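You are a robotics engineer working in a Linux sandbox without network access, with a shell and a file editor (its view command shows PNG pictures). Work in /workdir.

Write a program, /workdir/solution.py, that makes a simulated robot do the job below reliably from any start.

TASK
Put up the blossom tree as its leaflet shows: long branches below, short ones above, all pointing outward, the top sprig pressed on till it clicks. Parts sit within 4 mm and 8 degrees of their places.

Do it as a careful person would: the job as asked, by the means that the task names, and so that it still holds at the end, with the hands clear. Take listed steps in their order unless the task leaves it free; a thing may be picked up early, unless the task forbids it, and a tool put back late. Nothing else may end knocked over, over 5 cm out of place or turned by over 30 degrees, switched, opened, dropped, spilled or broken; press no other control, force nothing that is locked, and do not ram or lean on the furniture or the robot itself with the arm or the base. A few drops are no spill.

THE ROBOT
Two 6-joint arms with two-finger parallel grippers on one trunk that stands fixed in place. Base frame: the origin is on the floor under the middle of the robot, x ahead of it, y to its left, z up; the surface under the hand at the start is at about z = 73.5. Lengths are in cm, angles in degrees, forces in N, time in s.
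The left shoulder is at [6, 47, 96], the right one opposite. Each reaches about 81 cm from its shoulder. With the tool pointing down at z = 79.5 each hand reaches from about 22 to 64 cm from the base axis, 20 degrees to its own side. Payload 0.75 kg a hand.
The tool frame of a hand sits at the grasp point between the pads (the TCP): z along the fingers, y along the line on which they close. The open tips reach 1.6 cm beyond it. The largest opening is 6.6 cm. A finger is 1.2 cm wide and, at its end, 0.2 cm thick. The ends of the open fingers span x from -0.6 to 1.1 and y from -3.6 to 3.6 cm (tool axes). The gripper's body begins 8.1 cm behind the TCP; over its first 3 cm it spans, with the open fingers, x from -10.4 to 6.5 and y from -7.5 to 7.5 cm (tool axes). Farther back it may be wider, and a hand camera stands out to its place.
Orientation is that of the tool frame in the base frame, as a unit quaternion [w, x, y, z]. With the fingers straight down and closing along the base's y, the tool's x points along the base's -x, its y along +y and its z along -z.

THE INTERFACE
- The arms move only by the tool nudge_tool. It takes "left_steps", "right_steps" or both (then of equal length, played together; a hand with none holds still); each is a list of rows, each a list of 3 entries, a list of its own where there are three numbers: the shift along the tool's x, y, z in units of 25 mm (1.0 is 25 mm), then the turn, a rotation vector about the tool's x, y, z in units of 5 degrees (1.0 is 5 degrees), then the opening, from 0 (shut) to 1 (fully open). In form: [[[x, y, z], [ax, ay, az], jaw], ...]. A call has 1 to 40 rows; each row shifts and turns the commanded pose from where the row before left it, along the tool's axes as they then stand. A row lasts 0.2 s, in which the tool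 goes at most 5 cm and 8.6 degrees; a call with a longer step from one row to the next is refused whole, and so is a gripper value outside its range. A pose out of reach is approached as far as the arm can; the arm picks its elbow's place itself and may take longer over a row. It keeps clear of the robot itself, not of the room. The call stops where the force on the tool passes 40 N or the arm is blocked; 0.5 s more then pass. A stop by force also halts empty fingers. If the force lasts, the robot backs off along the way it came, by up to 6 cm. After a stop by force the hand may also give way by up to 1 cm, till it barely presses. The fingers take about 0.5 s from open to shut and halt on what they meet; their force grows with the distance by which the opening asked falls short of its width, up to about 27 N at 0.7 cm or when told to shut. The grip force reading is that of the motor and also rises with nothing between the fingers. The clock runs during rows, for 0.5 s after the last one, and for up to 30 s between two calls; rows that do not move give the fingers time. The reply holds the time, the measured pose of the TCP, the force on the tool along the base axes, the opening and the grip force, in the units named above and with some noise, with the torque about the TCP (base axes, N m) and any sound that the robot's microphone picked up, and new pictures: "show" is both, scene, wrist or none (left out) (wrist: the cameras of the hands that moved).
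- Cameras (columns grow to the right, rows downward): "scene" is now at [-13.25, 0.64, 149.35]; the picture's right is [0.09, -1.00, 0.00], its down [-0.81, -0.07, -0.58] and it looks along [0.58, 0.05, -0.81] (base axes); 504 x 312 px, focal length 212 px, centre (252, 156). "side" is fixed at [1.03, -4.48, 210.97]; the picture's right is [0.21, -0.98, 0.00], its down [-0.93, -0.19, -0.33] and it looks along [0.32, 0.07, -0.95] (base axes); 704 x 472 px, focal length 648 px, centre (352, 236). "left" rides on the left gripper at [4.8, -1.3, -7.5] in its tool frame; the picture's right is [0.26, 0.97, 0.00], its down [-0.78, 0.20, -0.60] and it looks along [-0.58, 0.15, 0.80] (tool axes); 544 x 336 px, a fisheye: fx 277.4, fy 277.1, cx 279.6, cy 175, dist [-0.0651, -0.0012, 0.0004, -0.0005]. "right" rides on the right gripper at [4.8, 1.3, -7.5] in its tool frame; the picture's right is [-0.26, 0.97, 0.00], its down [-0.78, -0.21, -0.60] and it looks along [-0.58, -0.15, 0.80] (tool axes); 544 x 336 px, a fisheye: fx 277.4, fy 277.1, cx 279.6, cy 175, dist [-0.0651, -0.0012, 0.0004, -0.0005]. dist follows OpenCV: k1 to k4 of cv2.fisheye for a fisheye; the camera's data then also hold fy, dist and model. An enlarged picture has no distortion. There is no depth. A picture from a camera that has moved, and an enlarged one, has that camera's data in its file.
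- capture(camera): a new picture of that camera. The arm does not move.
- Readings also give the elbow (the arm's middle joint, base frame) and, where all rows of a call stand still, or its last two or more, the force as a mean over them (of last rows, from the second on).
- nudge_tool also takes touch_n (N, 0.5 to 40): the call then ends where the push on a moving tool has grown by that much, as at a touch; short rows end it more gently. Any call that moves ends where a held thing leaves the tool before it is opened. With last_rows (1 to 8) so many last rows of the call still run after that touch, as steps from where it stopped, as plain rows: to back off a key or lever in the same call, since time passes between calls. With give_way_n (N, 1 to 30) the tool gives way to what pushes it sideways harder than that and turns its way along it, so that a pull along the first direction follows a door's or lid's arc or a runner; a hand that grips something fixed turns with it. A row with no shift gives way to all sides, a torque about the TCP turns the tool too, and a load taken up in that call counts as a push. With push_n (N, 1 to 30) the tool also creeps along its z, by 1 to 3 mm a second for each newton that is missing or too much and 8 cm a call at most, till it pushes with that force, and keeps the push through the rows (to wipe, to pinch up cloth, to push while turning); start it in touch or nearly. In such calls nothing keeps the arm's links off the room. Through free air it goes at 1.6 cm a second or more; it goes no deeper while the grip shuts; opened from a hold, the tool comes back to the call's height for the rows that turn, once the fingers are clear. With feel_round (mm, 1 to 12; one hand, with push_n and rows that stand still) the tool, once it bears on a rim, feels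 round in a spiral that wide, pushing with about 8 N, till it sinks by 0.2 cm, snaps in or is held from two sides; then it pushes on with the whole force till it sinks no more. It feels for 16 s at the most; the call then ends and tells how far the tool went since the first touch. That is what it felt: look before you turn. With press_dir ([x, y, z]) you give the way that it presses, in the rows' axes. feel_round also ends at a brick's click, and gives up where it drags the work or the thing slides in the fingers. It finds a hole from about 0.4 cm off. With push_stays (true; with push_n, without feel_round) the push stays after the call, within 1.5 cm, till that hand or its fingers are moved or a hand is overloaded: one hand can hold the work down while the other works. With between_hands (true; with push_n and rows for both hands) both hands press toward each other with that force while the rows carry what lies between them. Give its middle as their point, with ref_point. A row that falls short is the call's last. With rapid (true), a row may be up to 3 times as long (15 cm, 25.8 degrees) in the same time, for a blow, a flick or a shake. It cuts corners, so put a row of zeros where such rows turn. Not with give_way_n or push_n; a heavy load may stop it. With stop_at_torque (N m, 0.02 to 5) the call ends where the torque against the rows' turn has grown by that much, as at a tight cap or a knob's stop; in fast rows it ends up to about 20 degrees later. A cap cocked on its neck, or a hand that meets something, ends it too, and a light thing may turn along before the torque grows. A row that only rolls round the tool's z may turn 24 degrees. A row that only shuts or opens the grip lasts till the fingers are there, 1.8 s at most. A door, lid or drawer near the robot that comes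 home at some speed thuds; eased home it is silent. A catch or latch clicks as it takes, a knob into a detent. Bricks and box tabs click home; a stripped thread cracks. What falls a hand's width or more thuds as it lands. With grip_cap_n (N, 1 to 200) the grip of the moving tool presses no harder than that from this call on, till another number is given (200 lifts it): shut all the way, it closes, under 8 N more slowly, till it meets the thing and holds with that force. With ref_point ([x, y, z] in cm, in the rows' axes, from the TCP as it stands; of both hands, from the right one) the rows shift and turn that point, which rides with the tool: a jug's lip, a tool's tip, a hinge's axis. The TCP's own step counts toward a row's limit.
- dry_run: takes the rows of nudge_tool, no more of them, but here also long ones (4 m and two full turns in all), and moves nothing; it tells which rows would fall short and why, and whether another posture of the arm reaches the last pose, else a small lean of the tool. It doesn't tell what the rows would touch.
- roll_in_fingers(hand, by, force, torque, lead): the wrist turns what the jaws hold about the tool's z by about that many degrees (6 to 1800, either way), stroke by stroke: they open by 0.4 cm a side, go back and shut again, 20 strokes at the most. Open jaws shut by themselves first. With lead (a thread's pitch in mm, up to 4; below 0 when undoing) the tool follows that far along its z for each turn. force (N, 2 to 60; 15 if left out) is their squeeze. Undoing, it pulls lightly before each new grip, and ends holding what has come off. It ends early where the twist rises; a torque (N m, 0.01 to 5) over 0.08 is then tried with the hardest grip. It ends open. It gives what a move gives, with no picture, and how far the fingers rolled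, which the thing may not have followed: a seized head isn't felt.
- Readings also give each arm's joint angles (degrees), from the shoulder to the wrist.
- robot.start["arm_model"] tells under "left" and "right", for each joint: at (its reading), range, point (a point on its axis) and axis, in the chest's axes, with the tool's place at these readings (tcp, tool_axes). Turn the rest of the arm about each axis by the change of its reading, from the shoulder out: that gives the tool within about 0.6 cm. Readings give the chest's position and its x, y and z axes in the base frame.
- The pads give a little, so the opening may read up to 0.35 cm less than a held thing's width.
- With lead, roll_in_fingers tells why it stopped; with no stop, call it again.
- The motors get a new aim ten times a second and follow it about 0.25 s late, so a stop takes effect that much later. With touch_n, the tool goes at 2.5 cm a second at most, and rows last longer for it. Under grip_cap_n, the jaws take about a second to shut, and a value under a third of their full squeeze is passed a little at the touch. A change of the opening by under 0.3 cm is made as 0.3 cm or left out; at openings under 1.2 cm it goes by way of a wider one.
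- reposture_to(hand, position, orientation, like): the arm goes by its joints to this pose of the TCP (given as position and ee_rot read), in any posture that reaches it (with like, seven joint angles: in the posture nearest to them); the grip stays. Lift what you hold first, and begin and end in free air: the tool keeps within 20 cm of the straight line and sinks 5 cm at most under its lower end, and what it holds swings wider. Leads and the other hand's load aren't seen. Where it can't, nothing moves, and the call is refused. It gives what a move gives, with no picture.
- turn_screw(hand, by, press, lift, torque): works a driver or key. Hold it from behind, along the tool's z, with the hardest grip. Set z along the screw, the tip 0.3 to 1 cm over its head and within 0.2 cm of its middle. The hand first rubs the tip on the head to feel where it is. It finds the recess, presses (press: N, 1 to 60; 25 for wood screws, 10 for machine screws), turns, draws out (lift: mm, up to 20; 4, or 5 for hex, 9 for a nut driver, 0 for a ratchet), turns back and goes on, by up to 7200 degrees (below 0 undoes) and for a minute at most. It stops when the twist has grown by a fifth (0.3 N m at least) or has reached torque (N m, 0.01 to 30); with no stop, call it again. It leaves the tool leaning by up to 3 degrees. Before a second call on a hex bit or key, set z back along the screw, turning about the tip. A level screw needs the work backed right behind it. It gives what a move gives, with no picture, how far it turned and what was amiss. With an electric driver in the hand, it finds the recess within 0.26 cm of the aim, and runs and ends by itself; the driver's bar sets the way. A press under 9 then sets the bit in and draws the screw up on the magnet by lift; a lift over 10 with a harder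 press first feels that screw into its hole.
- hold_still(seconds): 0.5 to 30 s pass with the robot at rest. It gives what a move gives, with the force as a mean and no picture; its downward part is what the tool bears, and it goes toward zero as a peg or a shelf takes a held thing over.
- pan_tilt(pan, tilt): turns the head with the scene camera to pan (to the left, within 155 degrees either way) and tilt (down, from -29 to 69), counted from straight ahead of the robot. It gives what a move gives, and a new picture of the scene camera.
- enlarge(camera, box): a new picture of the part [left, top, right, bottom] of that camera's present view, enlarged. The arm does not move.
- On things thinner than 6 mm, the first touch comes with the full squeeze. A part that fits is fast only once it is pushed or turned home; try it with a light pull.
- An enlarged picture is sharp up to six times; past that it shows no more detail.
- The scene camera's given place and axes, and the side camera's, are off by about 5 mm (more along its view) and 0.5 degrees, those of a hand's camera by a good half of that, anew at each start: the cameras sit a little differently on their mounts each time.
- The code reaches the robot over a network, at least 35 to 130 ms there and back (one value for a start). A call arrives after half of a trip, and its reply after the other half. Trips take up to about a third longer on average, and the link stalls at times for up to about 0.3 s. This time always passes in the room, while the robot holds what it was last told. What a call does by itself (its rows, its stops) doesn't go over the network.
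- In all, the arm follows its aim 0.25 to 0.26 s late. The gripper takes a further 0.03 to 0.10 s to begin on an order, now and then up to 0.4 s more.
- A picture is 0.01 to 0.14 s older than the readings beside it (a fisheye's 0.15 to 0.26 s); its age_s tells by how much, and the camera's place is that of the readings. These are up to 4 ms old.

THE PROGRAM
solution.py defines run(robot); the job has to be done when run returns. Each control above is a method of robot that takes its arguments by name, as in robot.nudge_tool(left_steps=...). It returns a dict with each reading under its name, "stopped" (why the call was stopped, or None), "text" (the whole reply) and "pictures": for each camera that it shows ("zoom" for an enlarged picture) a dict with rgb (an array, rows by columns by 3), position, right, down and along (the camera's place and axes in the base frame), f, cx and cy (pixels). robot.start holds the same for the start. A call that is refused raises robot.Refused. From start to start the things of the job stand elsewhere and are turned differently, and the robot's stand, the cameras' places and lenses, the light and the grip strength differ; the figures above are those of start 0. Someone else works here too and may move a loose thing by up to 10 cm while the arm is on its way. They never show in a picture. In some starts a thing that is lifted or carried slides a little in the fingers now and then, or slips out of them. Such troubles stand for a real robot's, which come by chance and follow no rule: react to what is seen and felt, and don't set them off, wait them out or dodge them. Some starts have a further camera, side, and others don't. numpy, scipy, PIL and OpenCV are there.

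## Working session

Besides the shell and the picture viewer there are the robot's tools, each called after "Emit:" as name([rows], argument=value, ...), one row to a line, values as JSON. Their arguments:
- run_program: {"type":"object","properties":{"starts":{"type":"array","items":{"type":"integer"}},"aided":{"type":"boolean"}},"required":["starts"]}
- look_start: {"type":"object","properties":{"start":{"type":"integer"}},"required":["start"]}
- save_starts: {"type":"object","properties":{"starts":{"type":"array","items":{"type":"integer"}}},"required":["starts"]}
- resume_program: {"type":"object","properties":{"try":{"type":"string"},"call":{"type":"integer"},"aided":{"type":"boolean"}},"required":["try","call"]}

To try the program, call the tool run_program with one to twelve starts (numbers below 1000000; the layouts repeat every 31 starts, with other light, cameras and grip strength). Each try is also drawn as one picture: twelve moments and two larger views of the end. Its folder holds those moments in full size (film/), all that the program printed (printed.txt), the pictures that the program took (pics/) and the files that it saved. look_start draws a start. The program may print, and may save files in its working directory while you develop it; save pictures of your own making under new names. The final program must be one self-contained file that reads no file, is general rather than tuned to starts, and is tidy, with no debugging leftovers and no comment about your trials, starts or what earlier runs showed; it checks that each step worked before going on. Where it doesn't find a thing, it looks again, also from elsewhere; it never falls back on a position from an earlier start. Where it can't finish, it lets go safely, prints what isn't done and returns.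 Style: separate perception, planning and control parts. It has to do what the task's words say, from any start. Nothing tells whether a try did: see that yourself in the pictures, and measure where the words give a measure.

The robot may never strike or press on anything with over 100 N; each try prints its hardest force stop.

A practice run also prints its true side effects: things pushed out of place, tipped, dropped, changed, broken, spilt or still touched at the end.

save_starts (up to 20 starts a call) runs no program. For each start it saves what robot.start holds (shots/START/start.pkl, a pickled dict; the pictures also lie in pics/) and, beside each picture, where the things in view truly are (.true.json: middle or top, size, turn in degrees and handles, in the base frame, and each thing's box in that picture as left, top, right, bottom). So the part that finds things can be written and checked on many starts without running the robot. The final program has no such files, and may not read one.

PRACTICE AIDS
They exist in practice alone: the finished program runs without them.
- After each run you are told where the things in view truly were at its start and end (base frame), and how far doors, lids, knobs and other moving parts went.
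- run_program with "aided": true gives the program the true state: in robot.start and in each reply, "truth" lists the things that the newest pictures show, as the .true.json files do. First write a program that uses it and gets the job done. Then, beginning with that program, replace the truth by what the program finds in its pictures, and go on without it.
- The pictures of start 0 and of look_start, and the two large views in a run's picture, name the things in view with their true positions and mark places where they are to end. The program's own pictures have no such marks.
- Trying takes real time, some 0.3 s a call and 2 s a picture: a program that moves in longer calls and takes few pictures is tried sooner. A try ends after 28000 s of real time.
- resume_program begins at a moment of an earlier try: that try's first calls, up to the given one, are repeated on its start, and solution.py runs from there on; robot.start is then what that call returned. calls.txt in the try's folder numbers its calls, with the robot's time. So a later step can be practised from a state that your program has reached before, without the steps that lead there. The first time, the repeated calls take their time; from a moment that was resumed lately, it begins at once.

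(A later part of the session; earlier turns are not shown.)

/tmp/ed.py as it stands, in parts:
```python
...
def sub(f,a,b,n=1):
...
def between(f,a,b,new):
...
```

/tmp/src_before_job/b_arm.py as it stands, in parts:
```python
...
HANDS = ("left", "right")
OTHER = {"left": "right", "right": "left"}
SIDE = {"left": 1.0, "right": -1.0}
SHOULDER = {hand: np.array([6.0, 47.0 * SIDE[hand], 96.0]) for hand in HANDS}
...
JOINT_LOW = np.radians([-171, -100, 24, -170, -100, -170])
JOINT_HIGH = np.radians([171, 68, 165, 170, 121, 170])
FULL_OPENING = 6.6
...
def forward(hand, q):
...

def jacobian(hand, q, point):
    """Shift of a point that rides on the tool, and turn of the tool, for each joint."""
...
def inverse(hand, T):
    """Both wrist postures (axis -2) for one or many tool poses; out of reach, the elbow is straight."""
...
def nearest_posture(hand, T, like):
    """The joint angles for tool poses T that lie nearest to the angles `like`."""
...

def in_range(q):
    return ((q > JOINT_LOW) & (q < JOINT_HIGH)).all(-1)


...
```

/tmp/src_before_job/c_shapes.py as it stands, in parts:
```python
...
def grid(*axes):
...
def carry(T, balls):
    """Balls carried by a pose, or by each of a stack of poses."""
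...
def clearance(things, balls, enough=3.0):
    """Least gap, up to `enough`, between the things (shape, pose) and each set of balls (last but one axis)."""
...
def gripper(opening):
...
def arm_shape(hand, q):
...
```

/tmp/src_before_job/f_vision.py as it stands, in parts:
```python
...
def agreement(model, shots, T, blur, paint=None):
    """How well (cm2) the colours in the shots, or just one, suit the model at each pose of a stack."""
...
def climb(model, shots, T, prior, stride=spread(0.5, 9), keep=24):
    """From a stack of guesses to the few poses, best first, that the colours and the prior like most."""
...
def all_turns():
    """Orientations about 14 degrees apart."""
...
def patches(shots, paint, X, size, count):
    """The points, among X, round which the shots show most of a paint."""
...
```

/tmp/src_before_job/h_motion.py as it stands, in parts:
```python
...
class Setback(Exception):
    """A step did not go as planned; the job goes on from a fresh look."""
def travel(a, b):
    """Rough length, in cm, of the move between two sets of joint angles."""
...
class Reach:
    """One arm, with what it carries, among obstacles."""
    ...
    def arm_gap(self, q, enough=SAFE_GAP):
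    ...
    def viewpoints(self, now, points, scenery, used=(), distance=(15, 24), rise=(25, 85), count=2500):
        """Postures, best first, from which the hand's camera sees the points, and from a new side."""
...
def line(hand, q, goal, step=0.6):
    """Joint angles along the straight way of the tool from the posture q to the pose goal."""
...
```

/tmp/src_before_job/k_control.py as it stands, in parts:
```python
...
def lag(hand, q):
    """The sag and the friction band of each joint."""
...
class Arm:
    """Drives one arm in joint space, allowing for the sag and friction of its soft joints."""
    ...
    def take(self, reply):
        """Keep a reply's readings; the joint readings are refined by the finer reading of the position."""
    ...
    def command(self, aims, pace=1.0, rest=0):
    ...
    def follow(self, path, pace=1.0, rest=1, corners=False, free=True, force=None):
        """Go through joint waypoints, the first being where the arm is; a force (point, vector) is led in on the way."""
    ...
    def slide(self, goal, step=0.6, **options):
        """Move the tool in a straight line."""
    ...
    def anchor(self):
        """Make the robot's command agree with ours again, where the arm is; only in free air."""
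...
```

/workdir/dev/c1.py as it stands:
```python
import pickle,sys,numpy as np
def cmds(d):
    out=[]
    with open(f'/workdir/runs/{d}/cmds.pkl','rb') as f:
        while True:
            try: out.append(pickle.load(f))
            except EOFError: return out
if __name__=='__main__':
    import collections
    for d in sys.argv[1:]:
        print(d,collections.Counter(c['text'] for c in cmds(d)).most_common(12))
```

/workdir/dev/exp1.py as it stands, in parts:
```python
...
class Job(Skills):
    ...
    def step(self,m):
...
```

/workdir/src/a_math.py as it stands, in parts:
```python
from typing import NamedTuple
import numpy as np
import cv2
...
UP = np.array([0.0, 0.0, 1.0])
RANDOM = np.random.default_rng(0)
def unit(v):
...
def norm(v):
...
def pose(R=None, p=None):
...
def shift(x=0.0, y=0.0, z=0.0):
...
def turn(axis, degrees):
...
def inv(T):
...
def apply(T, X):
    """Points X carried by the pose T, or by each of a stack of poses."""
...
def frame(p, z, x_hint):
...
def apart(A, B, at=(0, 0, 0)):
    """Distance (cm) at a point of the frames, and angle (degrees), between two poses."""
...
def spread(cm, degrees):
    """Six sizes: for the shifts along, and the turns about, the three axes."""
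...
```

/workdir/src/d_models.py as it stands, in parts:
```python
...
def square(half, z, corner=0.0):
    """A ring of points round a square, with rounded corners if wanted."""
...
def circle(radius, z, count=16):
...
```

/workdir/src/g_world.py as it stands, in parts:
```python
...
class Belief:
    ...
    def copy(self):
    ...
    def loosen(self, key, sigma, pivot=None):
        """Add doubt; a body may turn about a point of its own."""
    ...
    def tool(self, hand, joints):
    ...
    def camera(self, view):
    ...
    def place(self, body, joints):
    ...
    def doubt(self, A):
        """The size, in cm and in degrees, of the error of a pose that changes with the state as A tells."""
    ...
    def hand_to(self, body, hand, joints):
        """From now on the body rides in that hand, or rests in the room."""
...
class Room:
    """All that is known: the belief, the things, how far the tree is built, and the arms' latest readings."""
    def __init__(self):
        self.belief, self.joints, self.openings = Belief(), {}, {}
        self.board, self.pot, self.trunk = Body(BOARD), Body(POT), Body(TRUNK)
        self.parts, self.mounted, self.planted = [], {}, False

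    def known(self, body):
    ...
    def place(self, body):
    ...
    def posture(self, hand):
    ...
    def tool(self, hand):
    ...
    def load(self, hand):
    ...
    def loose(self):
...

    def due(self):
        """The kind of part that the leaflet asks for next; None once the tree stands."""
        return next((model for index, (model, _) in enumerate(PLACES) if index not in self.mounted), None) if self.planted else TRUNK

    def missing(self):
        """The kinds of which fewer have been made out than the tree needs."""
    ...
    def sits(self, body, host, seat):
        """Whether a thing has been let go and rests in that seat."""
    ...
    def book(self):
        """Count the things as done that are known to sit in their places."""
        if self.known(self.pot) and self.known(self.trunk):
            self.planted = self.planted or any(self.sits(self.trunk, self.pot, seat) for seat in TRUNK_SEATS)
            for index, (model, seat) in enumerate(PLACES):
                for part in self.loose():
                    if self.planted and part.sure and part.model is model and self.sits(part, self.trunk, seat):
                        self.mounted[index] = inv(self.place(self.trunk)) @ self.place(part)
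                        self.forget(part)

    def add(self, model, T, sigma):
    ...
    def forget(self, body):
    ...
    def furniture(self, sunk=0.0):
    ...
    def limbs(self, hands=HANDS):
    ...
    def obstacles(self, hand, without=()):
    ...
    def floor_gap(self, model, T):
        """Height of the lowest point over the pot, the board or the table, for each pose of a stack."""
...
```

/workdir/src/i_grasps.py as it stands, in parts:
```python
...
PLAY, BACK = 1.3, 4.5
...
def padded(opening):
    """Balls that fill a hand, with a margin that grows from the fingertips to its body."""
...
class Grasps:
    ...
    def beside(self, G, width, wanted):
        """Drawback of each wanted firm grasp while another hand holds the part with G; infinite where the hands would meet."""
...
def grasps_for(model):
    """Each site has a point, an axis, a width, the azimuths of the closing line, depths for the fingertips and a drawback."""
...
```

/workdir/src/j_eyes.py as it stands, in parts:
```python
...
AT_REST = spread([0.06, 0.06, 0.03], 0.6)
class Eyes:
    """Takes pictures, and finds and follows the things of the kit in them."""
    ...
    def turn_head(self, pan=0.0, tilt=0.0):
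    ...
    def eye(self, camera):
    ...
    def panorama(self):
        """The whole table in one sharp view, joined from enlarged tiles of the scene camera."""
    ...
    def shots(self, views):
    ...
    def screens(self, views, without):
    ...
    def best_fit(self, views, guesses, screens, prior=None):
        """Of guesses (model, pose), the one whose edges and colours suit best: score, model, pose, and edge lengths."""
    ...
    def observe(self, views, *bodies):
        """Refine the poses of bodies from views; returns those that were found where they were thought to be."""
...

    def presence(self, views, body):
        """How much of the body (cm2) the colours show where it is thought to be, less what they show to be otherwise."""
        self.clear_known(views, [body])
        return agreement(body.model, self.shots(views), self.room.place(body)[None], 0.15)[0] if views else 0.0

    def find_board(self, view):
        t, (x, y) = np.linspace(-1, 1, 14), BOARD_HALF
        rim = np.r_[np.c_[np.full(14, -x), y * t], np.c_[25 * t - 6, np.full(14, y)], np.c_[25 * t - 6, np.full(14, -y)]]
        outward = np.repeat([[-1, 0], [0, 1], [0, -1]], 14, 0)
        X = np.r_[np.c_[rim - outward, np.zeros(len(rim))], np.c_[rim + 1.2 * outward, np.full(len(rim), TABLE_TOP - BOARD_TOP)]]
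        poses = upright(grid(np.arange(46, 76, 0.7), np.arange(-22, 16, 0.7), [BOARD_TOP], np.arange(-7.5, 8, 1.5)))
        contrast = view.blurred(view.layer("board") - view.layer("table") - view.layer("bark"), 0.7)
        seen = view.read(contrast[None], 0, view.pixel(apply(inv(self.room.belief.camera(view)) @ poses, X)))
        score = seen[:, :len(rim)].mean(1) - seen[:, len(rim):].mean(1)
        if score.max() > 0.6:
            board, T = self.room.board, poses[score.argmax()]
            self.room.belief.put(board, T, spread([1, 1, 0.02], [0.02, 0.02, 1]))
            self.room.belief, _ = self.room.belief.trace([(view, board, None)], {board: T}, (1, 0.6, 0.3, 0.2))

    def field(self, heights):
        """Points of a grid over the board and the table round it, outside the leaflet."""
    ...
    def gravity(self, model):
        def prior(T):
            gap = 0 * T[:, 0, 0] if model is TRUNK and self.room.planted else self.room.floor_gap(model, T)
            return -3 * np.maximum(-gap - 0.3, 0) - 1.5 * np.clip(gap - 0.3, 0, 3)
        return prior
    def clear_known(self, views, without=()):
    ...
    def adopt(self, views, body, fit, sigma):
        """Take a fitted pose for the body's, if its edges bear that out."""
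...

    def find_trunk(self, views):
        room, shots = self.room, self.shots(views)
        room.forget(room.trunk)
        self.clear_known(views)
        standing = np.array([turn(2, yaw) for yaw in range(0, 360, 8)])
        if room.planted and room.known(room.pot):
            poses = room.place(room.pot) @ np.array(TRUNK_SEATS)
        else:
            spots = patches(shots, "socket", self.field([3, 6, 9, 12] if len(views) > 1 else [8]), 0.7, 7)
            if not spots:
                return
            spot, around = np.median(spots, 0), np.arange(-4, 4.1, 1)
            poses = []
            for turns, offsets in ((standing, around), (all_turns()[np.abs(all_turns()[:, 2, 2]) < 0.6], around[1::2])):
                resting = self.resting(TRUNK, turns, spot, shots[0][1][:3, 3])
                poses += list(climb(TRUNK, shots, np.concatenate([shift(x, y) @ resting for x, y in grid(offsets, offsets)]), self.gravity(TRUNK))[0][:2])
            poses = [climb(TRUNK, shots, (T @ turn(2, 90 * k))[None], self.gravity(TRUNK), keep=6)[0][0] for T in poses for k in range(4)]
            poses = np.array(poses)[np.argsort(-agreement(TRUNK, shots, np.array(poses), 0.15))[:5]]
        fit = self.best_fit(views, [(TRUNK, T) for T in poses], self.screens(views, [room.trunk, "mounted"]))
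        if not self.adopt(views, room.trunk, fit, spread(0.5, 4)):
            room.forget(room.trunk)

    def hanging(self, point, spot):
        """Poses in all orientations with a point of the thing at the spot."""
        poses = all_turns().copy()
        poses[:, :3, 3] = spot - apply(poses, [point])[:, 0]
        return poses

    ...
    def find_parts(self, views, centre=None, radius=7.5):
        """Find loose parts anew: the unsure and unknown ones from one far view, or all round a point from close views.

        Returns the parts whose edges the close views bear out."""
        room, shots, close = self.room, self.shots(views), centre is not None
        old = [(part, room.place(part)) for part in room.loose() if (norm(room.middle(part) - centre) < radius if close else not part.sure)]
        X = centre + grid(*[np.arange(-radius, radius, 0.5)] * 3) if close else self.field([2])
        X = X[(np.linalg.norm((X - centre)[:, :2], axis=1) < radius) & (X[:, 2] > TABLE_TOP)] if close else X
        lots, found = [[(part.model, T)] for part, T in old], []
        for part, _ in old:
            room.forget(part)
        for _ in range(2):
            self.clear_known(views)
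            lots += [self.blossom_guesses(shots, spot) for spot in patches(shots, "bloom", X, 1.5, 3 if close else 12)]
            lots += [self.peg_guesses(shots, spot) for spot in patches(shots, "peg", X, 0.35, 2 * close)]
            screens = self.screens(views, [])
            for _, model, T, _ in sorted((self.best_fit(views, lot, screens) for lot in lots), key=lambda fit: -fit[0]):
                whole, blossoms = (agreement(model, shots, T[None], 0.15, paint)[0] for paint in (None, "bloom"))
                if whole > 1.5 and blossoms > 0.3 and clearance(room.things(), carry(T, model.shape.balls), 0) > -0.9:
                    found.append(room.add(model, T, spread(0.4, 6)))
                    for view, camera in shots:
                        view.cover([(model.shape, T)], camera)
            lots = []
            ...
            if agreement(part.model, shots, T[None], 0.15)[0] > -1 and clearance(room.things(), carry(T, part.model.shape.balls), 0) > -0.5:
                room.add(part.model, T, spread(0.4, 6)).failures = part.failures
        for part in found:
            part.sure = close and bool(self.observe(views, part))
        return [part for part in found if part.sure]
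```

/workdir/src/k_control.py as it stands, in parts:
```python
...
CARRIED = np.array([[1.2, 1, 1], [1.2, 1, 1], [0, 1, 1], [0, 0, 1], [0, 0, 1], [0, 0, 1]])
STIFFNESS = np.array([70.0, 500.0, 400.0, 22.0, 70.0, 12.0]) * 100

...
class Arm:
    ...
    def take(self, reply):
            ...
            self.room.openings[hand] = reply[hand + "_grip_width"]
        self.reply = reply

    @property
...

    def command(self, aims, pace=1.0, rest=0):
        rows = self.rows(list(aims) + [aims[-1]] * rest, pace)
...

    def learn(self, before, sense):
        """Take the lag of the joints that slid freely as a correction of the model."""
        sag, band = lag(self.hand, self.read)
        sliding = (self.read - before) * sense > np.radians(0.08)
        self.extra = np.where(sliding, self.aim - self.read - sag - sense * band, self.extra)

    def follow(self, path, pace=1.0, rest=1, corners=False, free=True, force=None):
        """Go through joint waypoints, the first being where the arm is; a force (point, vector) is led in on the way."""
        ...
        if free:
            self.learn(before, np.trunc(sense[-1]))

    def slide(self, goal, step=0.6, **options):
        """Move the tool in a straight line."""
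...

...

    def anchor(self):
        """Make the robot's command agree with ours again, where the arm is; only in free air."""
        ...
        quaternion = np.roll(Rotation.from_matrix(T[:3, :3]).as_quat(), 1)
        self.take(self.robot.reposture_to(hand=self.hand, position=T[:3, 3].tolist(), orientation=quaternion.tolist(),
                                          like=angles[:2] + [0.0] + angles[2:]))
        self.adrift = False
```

View /workdir/runs/012_start18/film.png

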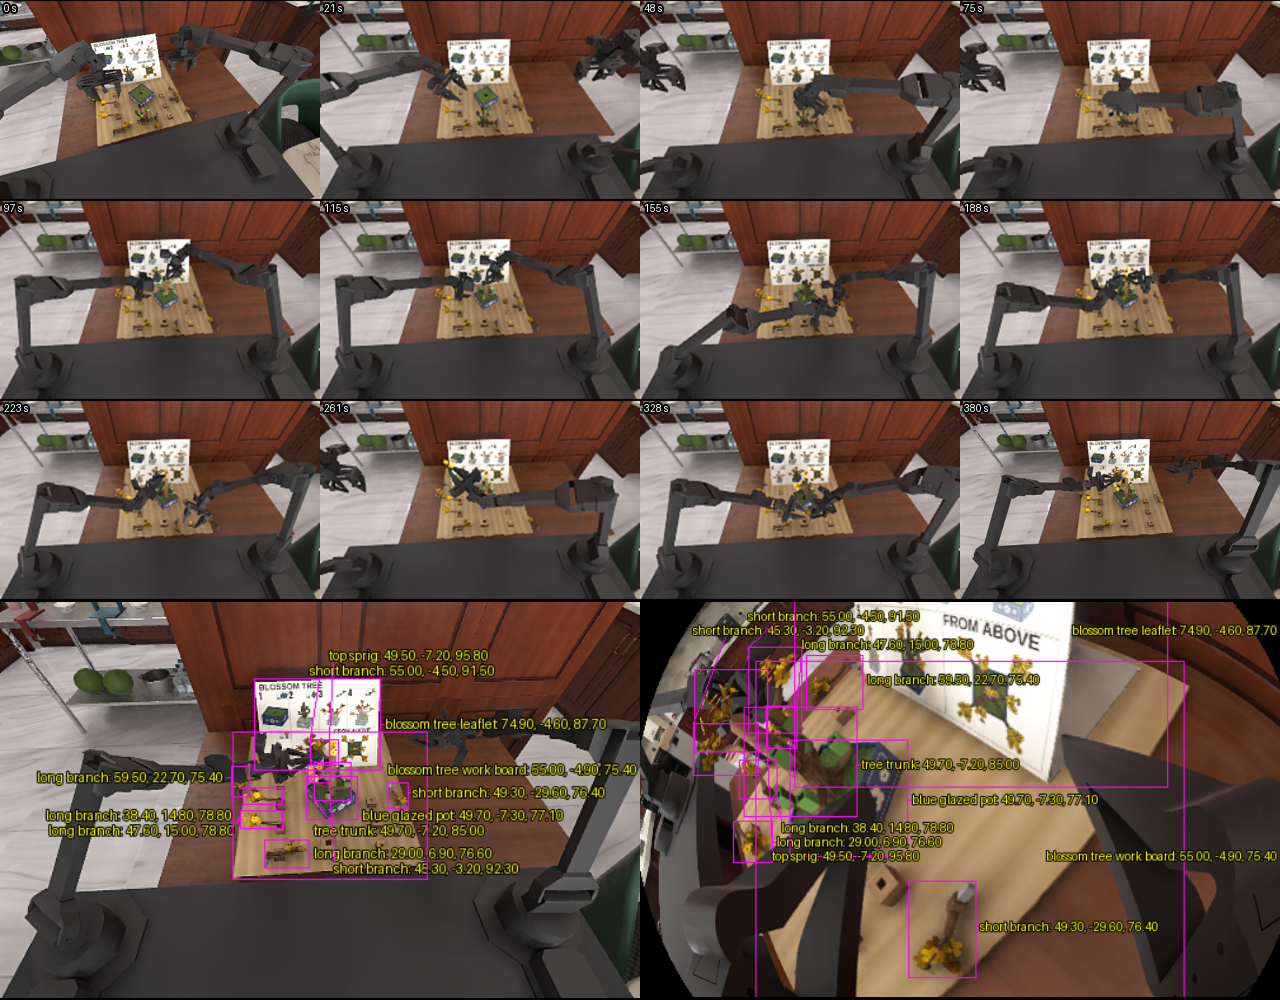

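```bash
cd /workdir && sed -n 1,150p runs/012_start18/log.txt | cut -c1-200
```

```text
[14 9s] obs s:po 108/126 -> pot 0.10cm 0.0d 
[14 9s] obs s:tr 115/139 -> trunk 0.12cm 0.0d 
[14 9s] parts sh[ 28 -13]/125 lo[60 22]/59 lo[29  7]/56 sh[ 30 -34]/37 lo[38 14]/2 lo[47 15]/4 sp[ 41 -27]/68 of 7
[14 9s] calibrate left
[16 21s]  obs l:tr 106/129 -> trunk 0.14cm 0.1d 
[18 24s]  obs l:tr 105/123 -> trunk 0.18cm 0.3d 
[20 27s]  obs l:tr 119/132 -> trunk 0.09cm 0.1d 
[22 30s]  obs l:po 94/96 -> pot 0.12cm 0.1d 
[24 33s]  obs l:tr 107/115 -> trunk 0.09cm 0.0d 
[24 33s] park left
[25 37s] calibrate right
[27 40s]  obs r:tr 109/127 -> trunk 0.13cm 0.1d 
[29 45s]  obs r:tr 108/130 -> trunk 0.08cm 0.1d 
[31 48s]  obs r:tr 111/126 -> trunk 0.11cm 0.1d 
[33 53s]  obs r:po 76/82 -> pot 0.03cm 0.0d 
[35 58s]  obs r:tr 106/121 -> trunk 0.03cm 0.0d 
[35 58s] park right
[36 63s] checkpoint trunk
[36 63s] inspect right trunk
[40 71s]  obs r:tr 130/144 r:tr 118/133 -> trunk 0.05cm 0.1d 
[40 71s] site 0 ahead 0.27902229043088095
[40 71s] pick right trunk 104 [ 73  32  72 -29  84 108]
[40 71s]  go right [ 73  32  72 -29  84 108] 3.45 
[43 76s]  obs r:tr 117/130 -> trunk 0.02cm 0.3d 
[45 79s]  settle 0.16 0.3d -> 0.06 0.1d in 1
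[46 80s]  settle 0.06 0.2d -> 0.06 0.2d in 0
[47 82s]  shut right 2.17 32.8
[48 84s]  measure trunk
[50 84s]   obs r:tr 99/110 s:tr 47/62 -> trunk 0.05cm 0.6d 
[50 84s] put (np.float64(0.19036123862690388), None) take 6.746642534568379
[50 84s] insert trunk  [ 33  37  60  27  68 -63]
[50 84s]  go right [ 33  37  60  27  68 -63]
[55 97s]  obs l:tr 23/80 r:tr 93/100 s:tr 77/100 l:po 67/88 r:po 17/54 s:po 60/107 -> trunk 0.12cm 0.3d  pot 0.03cm 0.0d 
[61 104s]  settle 0.29 0.4d -> 0.13 0.2d in 5
[64 104s]  obs l:tr 61/77 r:tr 94/102 s:tr 83/103 l:po 73/85 r:po 29/57 s:po 97/106 -> trunk 0.02cm 0.1d  pot 0.01cm 0.0d 
[70 111s]  settle 0.24 0.4d -> 0.21 0.4d in 5
[70 111s]  hover tip [-0.12 -0.05  2.84] turn [-0.14  0.24  0.23] F [2.4, 1.3, -4.1] w 2.17
[71 113s]  at 2.1 tip [0.16 0.02 2.33] turn [ 0.04 -0.39  0.08] F [1.0, 0.2, 1.4] w 2.17
[72 115s]  at -0.1 tip [0.18 0.1  0.12] turn [ 0.11 -0.52  0.21] F [1.5, 0.5, 2.1] w 2.17
[78 120s]  obs l:tr 94/111 r:tr 118/126 s:tr 108/134 l:po 62/78 r:po 42/70 s:po 91/99 -> trunk 0.13cm 0.5d  pot 0.02cm 0.0d 
[78 120s]  free [ 0.02 -0.01  0.04] [ 0.04 -0.02  0.22]
[78 120s] checkpoint sprig
[78 120s] inspect right sprig
[82 128s]  parts sp[ 42 -28]/93 of 8
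[82 128s] site 0 ahead 0.8097807035292616
[82 128s] pick right sprig 491 [ 27  27 102   5  50 -43]
[82 128s]  go right [ 27  27 102   5  50 -43] 3.4000000000000004 
[85 134s]  obs r:sp 11/11 -> sprig 0.06cm 0.6d 
[86 136s]  settle 0.06 0.4d -> 0.06 0.4d in 0
[88 138s]  settle 0.14 0.4d -> 0.09 0.3d in 1
[89 140s]  shut right 1.49 33.0
[90 142s]  measure sprig
[92 142s]   obs r:sp 3/6 s:sp 4/5 -> sprig 0.20cm 0.2d 
[96 146s]   obs l:sp 3/5 r:sp 3/6 s:sp 4/5 -> sprig 0.08cm 1.0d 
[100 155s]   obs l:sp 4/8 r:sp 3/6 s:sp 4/6 -> sprig LOST
[104 160s]   obs l:sp 5/5 r:sp 3/6 s:sp 4/5 -> sprig 0.02cm 0.3d 
[105 165s] put (np.float64(0.646235029580552), 7) take inf
[105 165s] insert sprig  [ 24  38  94 112  67  43]
[105 165s]  go right [ 24  38  94 112  67  43]
[110 178s]  obs l:sp 8/9 r:sp 8/8 s:sp 3/4 l:tr 37/42 r:tr 53/59 s:tr 45/53 -> sprig 0.16cm 1.4d  trunk 0.02cm 0.1d 
[116 185s]  settle 0.14 0.1d -> 0.08 0.3d in 5
[119 185s]  obs l:sp 9/9 r:sp 8/9 s:sp 3/4 l:tr 38/42 r:tr 48/53 s:tr 41/50 -> sprig 0.04cm 0.7d  trunk 0.02cm 0.0d 
[125 192s]  settle 0.19 0.6d -> 0.09 0.2d in 5
[125 192s]  hover tip [ 0.04 -0.01  1.57] turn [-0.02 -0.14  0.16] F [0.3, 0.5, -3.7] w 1.99
[125 192s]  checkpoint hover
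[126 194s]  at 0.6 tip [ 0.03 -0.04  0.66] turn [ 0.17  0.18 -0.  ] F [1.5, 0.2, 3.6] w 1.99
[127 195s]  at -0.1 tip [ 0.09 -0.    0.13] turn [ 0.34 -0.06 -0.12] F [-4.9, -3.6, 4.1] w 1.99
[130 195s]  obs l:sp 6/7 r:sp 7/9 s:sp 5/6 l:tr 32/39 r:tr 35/41 s:tr 25/32 -> sprig 0.00cm 0.2d  trunk 0.02cm 0.2d 
[130 195s]  seen tip [0.05 0.01 0.13] turn [ 0.42 -0.27 -0.35] F [-4.9, -3.6, 4.1] w 1.99
[131 197s]  push 4 tip [-0.02  0.05  0.04] turn [-0.35 -0.65  0.33] F [-2.6, -1.3, 4.8] w 1.99
[134 197s]  obs l:sp 6/7 r:sp 7/9 s:sp 5/6 l:tr 33/39 r:tr 35/40 s:tr 25/32 -> sprig 0.03cm 0.5d  trunk 0.03cm 0.3d 
[134 197s]  seen tip [ 0.02 -0.   -0.  ] turn [-0.13 -0.72 -0.16] F [-2.6, -1.3, 4.8] w 1.99
[135 199s]  push 8 tip [-0.02 -0.05 -0.01] turn [-0.71 -0.99  0.62] F [-1.2, -0.4, 8.5] w 1.99
[138 199s]  obs l:sp 6/9 r:sp 7/8 s:sp 4/6 l:tr 34/40 r:tr 33/38 s:tr 26/32 -> sprig 0.01cm 0.5d  trunk 0.03cm 0.7d 
[138 199s]  seen tip [ 0.02 -0.01 -0.01] turn [-0.34 -0.97  0.02] F [-1.2, -0.4, 8.5] w 1.99
[139 202s]  push 12 tip [-0.07 -0.09 -0.03] turn [-1.29 -1.45  0.75] F [0.0, 0.2, 10.9] w 1.99
[142 202s]  obs l:sp 6/6 r:sp 6/8 s:sp 4/6 l:tr 35/40 r:tr 32/38 s:tr 26/32 -> sprig 0.04cm 1.1d  trunk 0.06cm 0.6d 
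[142 202s]  seen tip [ 0.01 -0.01 -0.  ] turn [-0.4  -1.    0.33] F [0.0, 0.2, 10.9] w 1.99
[143 204s]  push 17 tip [-0.17 -0.17  0.01] turn [-1.75 -1.91  1.31] F [0.7, 1.6, 15.6] w 2.0
[146 204s]  obs l:sp 6/7 r:sp 5/8 s:sp 5/6 l:tr 36/41 r:tr 31/35 s:tr 28/34 -> sprig 0.06cm 1.7d  trunk 0.12cm 0.9d 
[146 204s]  seen tip [ 0.01 -0.02  0.  ] turn [-0.5  -0.83  1.02] F [0.7, 1.6, 15.6] w 2.0
[147 206s]  push 22 tip [-0.2  -0.32 -0.01] turn [-3.61 -3.17  1.71] F [7.7, 4.3, 14.0] w 2.0
[150 206s]  obs l:sp 7/8 r:sp 6/8 s:sp 3/6 l:tr 38/44 r:tr 32/36 s:tr 31/36 -> sprig 0.08cm 1.9d  trunk 0.15cm 1.5d 
[150 206s]  seen tip [ 0.06 -0.07  0.01] turn [-2.36 -2.23  2.47] F [7.7, 4.3, 14.0] w 2.0
[151 208s]  push 28 tip [-0.06 -0.39 -0.56] turn [-4.08 -2.76  2.13] F [12.9, 8.1, 21.6] w 2.01
[154 208s]  obs l:sp 3/9 r:sp 6/9 s:sp 4/6 l:tr 41/46 r:tr 28/32 s:tr 33/38 -> sprig LOST trunk 0.10cm 0.8d 
[154 208s]  seen tip [ 0.07 -0.27 -0.57] turn [-4.58 -2.27  2.4 ] F [12.9, 8.1, 21.6] w 2.01
[155 210s]  eased tip [ 0.21 -0.24 -0.55] turn [-0.9   0.18 -0.07] F [3.7, 2.2, -1.3] w 1.98
[161 215s]  obs l:sp 9/9 r:sp 9/10 s:sp 7/9 l:tr 37/44 r:tr 57/63 s:tr 38/48 -> sprig 0.94cm 1.3d  trunk 0.38cm 2.8d 
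[161 215s]  free [ 0.03  0.03 -0.03] [ 0.56 -1.04  0.78]
[161 215s] checkpoint short
[161 215s] inspect right short
[165 223s]  parts sh[ 28 -13]/127 of 7
[165 223s] site 2 ahead 1.4238345830317867
[165 223s] pick right short 347 [ 64  35  90 -15  68  63]
[165 223s]  go right [ 64  35  90 -15  68  63] 2.3 
[165 223s]   park left
[169 236s]  obs r:sh 16/18 -> short 0.08cm 0.2d 
[170 238s]  settle 0.10 0.2d -> 0.10 0.2d in 0
[171 240s]  settle 0.06 0.3d -> 0.06 0.3d in 0
[172 241s]  shut right 0.93 33.1
[173 243s]  measure short
[175 243s]   obs r:sh 5/5 s:sh 0/0 -> short 0.04cm 0.9d 
[179 248s]   obs l:sh 14/16 r:sh 4/5 s:sh 0/0 -> short 0.04cm 0.7d 
[179 248s] put (np.float64(0.23873307563472285), 5) take 7.4720930168315665
[179 248s] insert short  [  58   44  103 -145   82  -75]
[179 248s]  go right [  58   44  103 -145   82  -75]
[179 248s]   park left
[186 268s]  obs l:sh 10/11 r:sh 4/4 s:sh 4/4 l:tr 82/90 r:tr 31/36 s:tr 30/35 -> short 0.10cm 1.1d  trunk 0.07cm 0.2d 
[191 274s]  settle 0.10 0.8d -> 0.02 0.1d in 4
[194 274s]  obs l:sh 10/11 r:sh 4/4 s:sh 4/4 l:tr 78/87 r:tr 27/31 s:tr 34/41 -> short 0.05cm 0.8d  trunk 0.03cm 0.1d 
[200 281s]  settle 0.06 0.2d -> 0.12 0.4d in 5
[200 281s]  hover tip [-0.1   0.05  2.34] turn [-0.09 -0.05 -0.34] F [2.8, 2.8, -3.6] w 0.93
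[201 283s]  at 1.4 tip [ 0.01 -0.02  1.44] turn [0.04 0.05 0.09] F [-3.3, -2.5, 3.3] w 0.93
[202 285s]  at -0.1 tip [ 0.02 -0.03  0.01] turn [-0.18 -0.03  0.06] F [-2.0, -3.9, 3.9] w 0.93
[208 289s]  obs l:sh 9/10 r:sh 10/13 s:sh 9/9 l:tr 72/85 r:tr 21/29 s:tr 66/83 -> short 0.10cm 1.6d  trunk 0.01cm 0.1d 
[208 289s]  free [ 0.04 -0.    0.03] [0.15 1.54 0.14]
[208 289s] checkpoint short
[208 289s] inspect right short
[212 298s]  parts sh[ 30 -34]/38 of 6
[212 298s] site 0 ahead 5.084987280671226
[212 298s] pick right short 34 [  -9    5  152   60   40 -104]
[212 298s]  go right [  -9    5  152   60   40 -104] 2.7 
[215 306s]  obs r:sh 15/17 -> short 0.03cm 0.4d 
[217 309s]  settle 0.27 0.8d -> 0.08 0.4d in 1
[220 313s]  settle 0.21 0.4d -> 0.08 0.3d in 2
[221 314s]  shut right 1.29 32.7
[222 316s]  measure short
[224 316s]   obs r:sh 7/9 s:sh 14/14 -> short 0.08cm 1.1d 
[224 316s] put (np.float64(inf), 4) take 4.696527117793189
[224 316s] site 2
[224 316s] hand_over short 408 [ 47  15 118  53  32  -1] [ 49  35 102 101  44   0]
[224 316s]  go right [ 47  15 118  53  32  -1]
[225 321s]  go left [ 49  34 102 101  44   0] 2.3
[229 326s]  obs l:sh 12/13 r:sh 12/13 -> short 0.09cm 0.6d 
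[232 330s]  settle 0.16 0.6d -> 0.11 0.3d in 2
[233 331s]  settle 0.08 0.4d -> 0.08 0.4d in 0
[234 333s]  shut left 1.05 33.1
[240 337s]  obs r:sh 16/16 l:sh 16/16 s:sh 17/19 -> short 0.39cm 8.7d 
[240 337s] put (np.float64(0.4040335415696653), 4) take 5.3276198129140155
[240 337s] insert short  [ 37  51  68 116  44 -52]
[240 337s]  go left [ 37  51  68 116  44 -52]
[245 348s]  obs r:sh 9/11 l:sh 15/16 s:sh 12/13 r:tr 66/73 l:tr 37/49 s:tr 53/64 -> short 0.10cm 2.4d  trunk 0.05cm 0.0d 
[249 353s]  settle 0.32 1.0d -> 0.05 0.4d in 3
[252 353s]  obs r:sh 8/10 l:sh 14/16 s:sh 10/11 r:tr 65/72 l:tr 39/50 s:tr 51/65 -> short 0.03cm 0.3d  trunk 0.02cm 0.0d 
[258 360s]  settle 0.40 0.4d -> 0.15 0.3d in 5
[258 360s]  hover tip [-0.15  0.    2.3 ] turn [-0.06 -0.07 -0.26] F [0.8, -0.2, -3.8] w 0.99
[259 362s]  at 1.4 tip [-0.03 -0.05  1.52] turn [-0.26  0.17 -0.17] F [-7.5, 5.4, 2.2] w 0.99
[260 364s]  at -0.1 tip [ 0.   -0.02  0.02] turn [-0.2   0.14 -0.02] F [-5.8, 5.6, 3.2] w 0.99
[266 368s]  obs r:sh 7/9 l:sh 11/13 s:sh 10/11 r:tr 63/71 l:tr 58/76 s:tr 47/61 -> short 0.11cm 1.4d  trunk 0.02cm 0.4d 
```

```bash
cd /workdir && dev/py -c "
import pickle
d=pickle.load(open('shots/0/start.pkl','rb'))
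for j in d['arm_model']['left']['joints'] if 'joints' in d['arm_model']['left'] else d['arm_model']['left']: print(j)
" | cut -c1-200; cat runs/017_start6/printed.txt | head -20; cat runs/015_start18/printed.txt | head -60 | cut -c1-200; cat runs/014_start18/printed.txt | head -40 | cut -c1-200; grep -h "^\[.*\] *obs\|shut" runs/012_start11/log.txt | tail -5 | cut -c1-200
```

```text
at
range
point
axis
slides
tcp
tool_axes
6 1.84 3.6 143.5 []
10 1.68 7.6 145.2 []
14 1.59 11.7 147.0 []
18 1.54 16.2 148.8 []
22 1.5 18.1 150.6 []
26 1.38 33.0 152.4 []
30 1.38 32.8 154.1 []
200 1.38 32.6 155.9 []
20 1.43 21.7 157.7 []
10 1.54 11.3 159.5 []
dith1 mean [-0.1   0.04  0.06 -0.08  0.11  0.1 ] sd [0.15 0.14 0.11 0.17 0.08 0.05] xyz [0.12 0.13 0.14]
dith1big mean [-0.1  -0.05  0.07 -0.12  0.14 -0.01] sd [0.06 0.06 0.06 0.07 0.08 0.09] xyz [0.04 0.05 0.08]
dith2 mean [-0.1   0.02  0.11  0.01  0.2  -0.08] sd [0.04 0.09 0.13 0.23 0.11 0.1 ] xyz [0.09 0.03 0.1 ]
wind mean [-0.46 -0.74 -0.24 -0.18  0.06 -0.47] sd [0.04 0.08 0.09 0.22 0.11 0.15] xyz [0.04 0.03 0.08]
windslow mean [-0.44 -0.63 -0.36 -0.22  0.01 -0.36] sd [0.06 0.04 0.16 0.21 0.15 0.17] xyz [0.04 0.04 0.04]
dith1 mean [-0.71  0.01 -0.79  1.38 -0.96  0.44] sd [0.3  0.27 0.16 0.12 0.17 0.09] xyz [0.26 0.14 0.32]
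dith1big mean [-1.58 -0.43 -0.82  1.39 -1.08  0.39] sd [0.24 0.15 0.13 0.2  0.09 0.14] xyz [0.19 0.15 0.19]
dith2 mean [-1.69 -0.52 -0.87  1.38 -0.91  0.17] sd [0.2  0.14 0.11 0.2  0.12 0.12] xyz [0.15 0.14 0.18]
wind mean [-1.77 -0.96 -0.99  1.12 -1.34 -0.25] sd [0.24 0.13 0.24 0.18 0.19 0.17] xyz [0.14 0.18 0.22]
windslow mean [-1.65 -0.84 -1.19  1.09 -1.05 -0.13] sd [0.22 0.09 0.07 0.15 0.09 0.16] xyz [0.16 0.13 0.13]
J 2 0.0:-0.02/-0.04 0.3:-0.09/-0.11 0.6:-0.10/-0.12 0.9:-0.12/-0.13 1.2:-0.13/-0.13 1.5:-0.02/-0.01 1.8:0.15/0.16 1.5:0.18/0.18 1.2:0.21/0.20 0.9:0.19/0.18 0.6:0.16/0.15 0.3:0.16/0.10 0.0:-0.05/-0.11 
J 3 0.0:-0.00/0.00 0.3:0.07/0.08 0.6:0.19/0.30 0.9:0.59/0.63 1.2:1.10/1.12 1.5:1.32/1.32 1.8:1.49/1.56 1.5:1.57/1.58 1.2:1.60/1.52 0.9:1.48/1.46 0.6:1.10/1.02 0.3:0.79/0.71 0.0:0.73/0.66 -0.3:0.14/0.1
J 4 0.0:-0.00/-0.01 0.2:-0.01/-0.01 0.4:0.80/0.79 0.6:0.78/0.80 0.8:0.80/0.79 1.0:0.79/0.80 0.8:0.80/0.80 0.6:0.80/0.80 0.4:0.80/0.80 0.2:0.09/-0.00 0.0:0.00/0.00 -0.2:0.00/-0.00 -0.4:-0.00/-0.01 -0.2
J 5 0.0:0.00/0.00 0.2:0.00/0.00 0.4:0.01/0.01 0.6:0.70/0.70 0.8:0.70/0.70 1.0:0.90/0.99 0.8:0.99/0.99 0.6:1.00/1.00 0.4:0.41/0.40 0.2:0.39/0.41 0.0:0.41/0.39 -0.2:-0.31/-0.31 -0.4:-0.32/-0.32 -0.2:-0.
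J 1 0.0:0.00/0.02 0.3:0.02/0.03 0.6:0.39/0.40 0.9:0.58/0.61 1.2:0.94/0.95 1.5:1.23/1.24 1.8:1.53/1.55 1.5:1.54/1.55 1.2:1.56/1.54 0.9:1.32/1.31 0.6:1.00/0.99 0.3:0.75/0.71 0.0:0.39/0.37 -0.3:0.08/0.06
[141 195s]  obs l:sp 6/7 r:sp 6/10 s:sp 0/0 l:tr 42/46 r:tr 46/53 s:tr 0/0 -> sprig 0.05cm 0.7d  trunk 0.15cm 0.9d 
[145 197s]  obs l:sp 6/7 r:sp 6/9 s:sp 0/0 l:tr 41/45 r:tr 47/53 s:tr 0/0 -> sprig 0.04cm 0.9d  trunk 0.11cm 0.7d 
[149 200s]  obs l:sp 6/7 r:sp 4/9 s:sp 0/0 l:tr 42/47 r:tr 48/53 s:tr 0/0 -> sprig 0.03cm 0.8d  trunk 0.13cm 1.1d 
[156 207s]  obs l:sp 11/11 r:sp 8/11 s:sp 0/0 l:tr 40/48 r:tr 45/55 s:tr 1/2 -> sprig 0.67cm 0.6d  trunk 0.45cm 2.6d 
[163 226s]  obs r:sh 12/15 -> short 0.04cm 0.3d 
```

```bash
cd /workdir && dev/py -c "
import pickle
d=pickle.load(open('shots/0/start.pkl','rb'))
print(d['arm_model']['left']['range'], d['arm_model']['right']['range'])
"; cat runs/015_start18/calls.txt | sed -n '1,3p;$p' | cut -c1-200; cat dev/c3.py dev/c4.py dev/c5.py
```

```text
[[-175.0, 175.0], [-104.0, 70.0], [0.0, 0.0], [2.0, 178.0], [-175.0, 175.0], [-105.0, 126.0], [-175.0, 175.0]] [[-175.0, 175.0], [-104.0, 70.0], [0.0, 0.0], [2.0, 178.0], [-175.0, 175.0], [-105.0, 126.0], [-175.0, 175.0]]
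1 1.2 s pan_tilt
2 2.0 s reposture_to
3 5.8 s nudge_tool
198 357.2 s nudge_tool
from c1 import *
from probe import *
J=restore('/workdir/runs/011_start11/ck/147.pkl'); R=J.room
print(np.degrees(R.belief.value['joints','left']))
from c1 import *
from k_control import *
np.set_printoptions(precision=2,suppress=True,linewidth=200)
for d in sys.argv[1:]:
  for c in cmds(d):
    D=np.degrees; h=c['hand']; sag,band=lag(h,c['read']); e=D(c['aims'][-1]-c['read']-sag)
    if c['by']=='follow' and (np.abs(e)-D(band)).max()>.7: print(d,c['call'],h[0],len(c['aims']),'q',D(c['read']).round(),'lead',e,'band',D(band),c['force'])
from c1 import *
from k_control import *
np.set_printoptions(precision=2,suppress=True,linewidth=200)
A=[];b=[];big=[]
for d in ('012_start18','012_start11','012_start6','014_start18','013_start18'):
  for c in cmds(d):
    h=c['hand']; q=c['read']; sag,band=lag(h,q); e=c['aims'][-1]-q-sag
    if abs(q[4])<.5 or q[2]<1 or (d,c['call'])==('012_start11',165): continue
    J=jacobian(h,q,forward(h,q)[:3,3]); J[:3]/=100
    M=-np.linalg.inv(J.T)[:3]*e; A.append(M); b.append(c['force']); big.append(norm(c['force'])>9)
A=np.array(A); b=np.array(b); big=np.array(big)
for m in (big,~big):
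    K=np.linalg.lstsq(A[m].reshape(-1,6),b[m].ravel(),rcond=None)[0]; print(m.sum(),K,np.std(A[m]@K-b[m],0),np.std(b[m],0))
```

```bash
cd /workdir && cat > /tmp/e1.py <<'EOF'
from ed import *
f='src/k_control.py'
between(f,'STIFFNESS =','def lag',
'''STICK = np.radians([0.1, 0.25, 0.3, 0.45, 0.45, 0.3])
STIFFNESS = np.array([60.0, 250.0, 200.0, 25.0, 40.0, 12.0]) * 100
MOST_EXTRA, FULL_GRIP, SOFT_GRIP = np.radians(1.2), 200, 9


class Link:
    """The robot's controls; it keeps what the robot hears, and turns a refusal into a setback."""

    def __init__(self, robot):
        self.robot, self.start, self.sounds = robot, robot.start, ""

    def __getattr__(self, control):
        def call(**arguments):
            try:
                reply = getattr(self.robot, control)(**arguments)
            except self.robot.Refused as refusal:
                raise Setback(f"{control} was refused: {refusal}") from None
            self.sounds += "".join(text for text in reply["text"].splitlines() if text.startswith("heard"))
            return reply
        return call


''')
sub(f,"        self.reply = reply\n","")
between(f,'    def command(','    def follow(',
'''    def command(self, aims, pace=1.0, rest=0, **options):
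        rows = self.rows(list(aims) + [aims[-1]] * rest, pace)
        for first in range(0, len(rows), 40):
            self.adrift, adrift = True, self.adrift
            reply = self.robot.nudge_tool(**{self.hand + "_steps": rows[first:first + 40]}, **options)
            self.take(reply)
            if reply["stopped"]:
                self.aim, self.extra = self.read + lag(self.hand, self.read)[0], np.zeros(6)
                raise Setback(f"the {self.hand} arm stopped: {reply['stopped']}")
            self.adrift = adrift
        self.aim = np.array(aims[-1])

    def learn(self, extra):
        """Correct the model of the joints' lag; too large a correction means that the command has drifted."""
        self.extra = np.clip(extra, -MOST_EXTRA, MOST_EXTRA)
        self.adrift = self.adrift or np.abs(extra).max() > 1.5 * MOST_EXTRA

''')
sub(f,'''            self.learn(before, np.trunc(sense[-1]))
''','''            sag, band = lag(self.hand, self.read)
            sliding = (self.read - before) * np.trunc(sense[-1]) > np.radians(0.08)
            self.learn(np.where(sliding, self.aim - self.read - sag - sense[-1] * band, self.extra))
''')
between(f,'    def slide(','    def anchor(',
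'''    def slide(self, goal, step=0.6, slack=1.0, **options):
        """Move the tool in a straight line; it has to end within `slack` of the goal."""
        path = line(self.hand, self.q, goal, step)
        if apart(forward(self.hand, path[-1]), goal)[0] > 0.3 or not in_range(path[-1], 2) or np.abs(np.diff(path, axis=0)).max() > 0.3:
            raise Setback(f"the {self.hand} arm can't reach that far")
        self.follow(path, **options)
        if apart(self.tool, goal)[0] > slack:
            raise Setback(f"the {self.hand} hand was held up on its way")

    def settle(self, goal, away, point, tolerance):
        """Bring a point of the tool to where the goal has it: come up anew from the side `away`, allowing for the last miss."""
        target = nearest_posture(self.hand, goal, self.q)
        back = nearest_posture(self.hand, pose(p=0.3 * away) @ goal, target) - target
        target = target - self.room.belief.value["joints", self.hand]
        sense, (sag, band) = np.where(back < 0, 1, -1), lag(self.hand, target)
        wind = back - 2.2 * sense * (band + STICK)
        for _ in range(4):
            far, angle = apart(self.tool, goal, point)
            if far < tolerance and angle < 10 * tolerance:
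                break
            self.command(target + sag + sense * band + self.extra + np.outer([1, 1, 0.64, 0.32, 0], wind), rest=1)
            self.learn(self.extra + 0.7 * (target - self.read))

    def grip(self, opening, force=FULL_GRIP, rest=2):
        self.asked = min(opening, FULL_OPENING)
        self.command([self.aim], rest=rest + 5 * (force < FULL_GRIP), grip_cap_n=force)
        return self.room.openings[self.hand]

''')
sub(f,'''        self.take(self.robot.reposture_to(hand=self.hand, position=T[:3, 3].tolist(), orientation=quaternion.tolist(),
                                          like=angles[:2] + [0.0] + angles[2:]))
        self.adrift = False
''','''        self.adrift = False
        with suppress(Setback):
            self.take(self.robot.reposture_to(hand=self.hand, position=T[:3, 3].tolist(), orientation=quaternion.tolist(),
                                              like=angles[:2] + [0.0] + angles[2:]))
''')
sub('src/a_math.py','from typing import NamedTuple\n','from contextlib import suppress\nfrom typing import NamedTuple\n')
sub('src/b_arm.py','''def in_range(q):
    return ((q > JOINT_LOW) & (q < JOINT_HIGH)).all(-1)''','''def in_range(q, degrees_over=0.0):
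    return ((q > JOINT_LOW - np.radians(degrees_over)) & (q < JOINT_HIGH + np.radians(degrees_over))).all(-1)''')

f='src/g_world.py'
sub(f,"self.parts, self.mounted, self.planted = [], {}, False","self.parts, self.mounted, self.planted, self.clicked = [], {}, False, False")
sub(f,'''    def due(self):''','''    def host(self, model):
        return self.pot if model is TRUNK else self.trunk

    def due(self):''')
sub(f,"if self.planted and part.sure and part.model is model and self.sits(part, self.trunk, seat):",
 "if self.planted and part.sure and part.model is model and self.sits(part, self.trunk, seat) and (self.clicked or model is not SPRIG):")

f='src/j_eyes.py'
sub(f,'''        old = [(part, room.place(part)) for part in room.loose() if (norm(room.middle(part) - centre) < radius if close else not part.sure)]
''','''        for part in room.loose():
            part.sure = part.sure and self.presence(views, part) > -1
        old = [(part, room.place(part)) for part in room.loose() if not (part.sure or close and norm(room.middle(part) - centre) > radius)]
''')
sub(f,'''        """Find loose parts anew: the unsure and unknown ones from one far view, or all round a point from close views.

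        Returns the parts whose edges the close views bear out."""''','''        """Find the loose parts that aren't known for sure: all from one far view, or those round a point from close views.

        A part is sure once close views bear its edges out, and for as long as no view's colours speak against it."""''')
sub(f,"room.add(part.model, T, spread(0.4, 6)).failures = part.failures","room.add(part.model, T, spread(0.4, 6))")
sub(f,'''            part.sure = close and bool(self.observe(views, part))
        return [part for part in found if part.sure]
''','''            part.sure = close and bool(self.observe(views, part))
''')
sub(f,'''    def presence(self, views, body):''','''    def track(self, views, doubts):
        """Observe bodies that may each have moved by some doubt, or by much more if need be; True if all were seen."""
        before = self.room.belief
        seen = list(doubts)
        for _ in range(2):
            self.room.belief = before.copy()
            for body, sigma in doubts.items():
                self.room.belief.loosen(body, sigma * (1 if body in seen else 4), body.hand and body.grasp.point)
            seen = self.observe(views, *doubts)
            if len(seen) == len(doubts):
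                return True
        return False

    def presence(self, views, body):''')
sub(f,"self.room.belief.loosen(body, sigma * (1 if body in seen else 4), body.hand and body.grasp.point)","self.room.belief.loosen(body, sigma * (1 if body in seen else 4), body.grasp.point if body.hand else None)")
between(f,'    def find_trunk(','    def hanging(',
'''    def trunk_guesses(self, shots):
        """Likely poses of the trunk, standing or lying, where its sockets show."""
        spots = patches(shots, "socket", self.field([3, 6, 9, 12] if len(shots) > 1 else [8]), 0.7, 7)
        if not spots:
            return []
        spot, around, poses = np.median(spots, 0), np.arange(-4, 4.1, 1), []
        standing, lying = np.array([turn(2, yaw) for yaw in range(0, 360, 8)]), all_turns()[np.abs(all_turns()[:, 2, 2]) < 0.6]
        for turns, offsets in ((standing, around), (lying, around[1::2])):
            resting = self.resting(TRUNK, turns, spot, shots[0][1][:3, 3])
            poses += list(climb(TRUNK, shots, np.concatenate([shift(x, y) @ resting for x, y in grid(offsets, offsets)]), self.gravity(TRUNK))[0][:2])
        poses = np.array([climb(TRUNK, shots, (T @ turn(2, 90 * k))[None], self.gravity(TRUNK), keep=6)[0][0] for T in poses for k in range(4)])
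        return poses[np.argsort(-agreement(TRUNK, shots, poses, 0.15))[:5]]

    def find_trunk(self, views):
        room = self.room
        room.forget(room.trunk)
        for potted in [True] * (room.planted and room.known(room.pot)) + [False]:
            self.clear_known(views)
            poses = room.place(room.pot) @ np.array(TRUNK_SEATS) if potted else self.trunk_guesses(self.shots(views))
            if len(poses):
                fit = self.best_fit(views, [(TRUNK, T) for T in poses], self.screens(views, [room.trunk, "mounted"]))
                if self.adopt(views, room.trunk, fit, spread(0.5, 4)):
                    room.planted = potted
                    return
                room.forget(room.trunk)

''')
sub(f,"gap = 0 * T[:, 0, 0] if model is TRUNK and self.room.planted else self.room.floor_gap(model, T)\n            return -3 * np.maximum(-gap - 0.3, 0) - 1.5 * np.clip(gap - 0.3, 0, 3)",
      "gap = 0 * T[:, 0, 0] if model is TRUNK and self.room.planted else self.room.floor_gap(model, T)\n            return -3 * np.maximum(-gap - 0.3, 0) - 1.5 * np.clip(gap - 0.3, 0, 3)")
EOF
dev/py /tmp/e1.py
cat > src/l_plan.py <<'EOF'
from k_control import *

HAND_OVER, DETOUR, LIFT, HOVER = 3.0, 12.0, 3.0, 1.2
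DEPTH = {"trunk": MOSS_TOP - TRUNK_SEATS[0][2, 3], "long": BRANCH_PEG, "short": BRANCH_PEG, "sprig": PIN_TOP - TRUNK_TOP}


def strain(q, slack=0.0):
    """Drawback of working in these postures; infinite near a limit or with a straight wrist."""
    margin = np.degrees(np.concatenate([np.minimum(q - JOINT_LOW, JOINT_HIGH - q), np.abs(q[..., 4:5]) - np.radians(5)], -1))
    return np.where(margin.min(-1) < 2.5 - 2 * slack, np.inf, 1.5 * np.square(np.maximum(1 - margin / 18, 0)).sum(-1))


def action_costs(hand, now, things, tools, widths, slack=0.0):
    """For rows of tool poses to go through, with the fingers opened for a width: the drawback and the first posture."""
    q = np.moveaxis(inverse(hand, tools), -2, 1)
    cost = strain(q, slack).max(-1) + np.where(np.ptp(q, axis=2).max(-1) > 0.7, np.inf, travel(now, q[:, :, 0]) / 250)
    q, cost = q[np.arange(len(q)), cost.argmin(1)], cost.min(1)
    gap, least = np.ones(len(q)), 0.15 - 0.2 * slack
    for width in np.unique(widths):
        reach, balls = Reach(hand, things, width + PLAY), padded(width + PLAY)
        for moment in range(tools.shape[1]):
            rows = np.flatnonzero((widths == width) & (gap > least) & np.isfinite(cost))
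            if len(rows):
                gap[rows] = np.minimum(gap[rows], clearance(things, carry(tools[rows, moment], balls), 1.0))
                if moment in (0, tools.shape[1] - 1):
                    gap[rows] = np.minimum(gap[rows], reach.arm_gap(q[rows, moment], 1.5) - 0.3)
    return np.where(gap > least, cost + 2.5 * (1 - gap) ** 2, np.inf), q[:, 0]


def coming(tools):
    """The tool poses of a grasp: backed off, half way, lifted, and at the thing."""
    return np.stack([tools @ shift(z=-BACK), tools @ shift(z=-BACK / 2), shift(z=LIFT) @ tools, tools], 1)


def leaving(tools, high):
    """The tool poses of a release: that high over the place, half way, backed off, half way, and at the place."""
    return np.stack([shift(z=high) @ tools, shift(z=high / 2) @ tools, tools @ shift(z=-BACK), tools @ shift(z=-BACK / 2), tools], 1)


def tree(trunk, filled):
    """Shapes and poses of a trunk with these places filled."""
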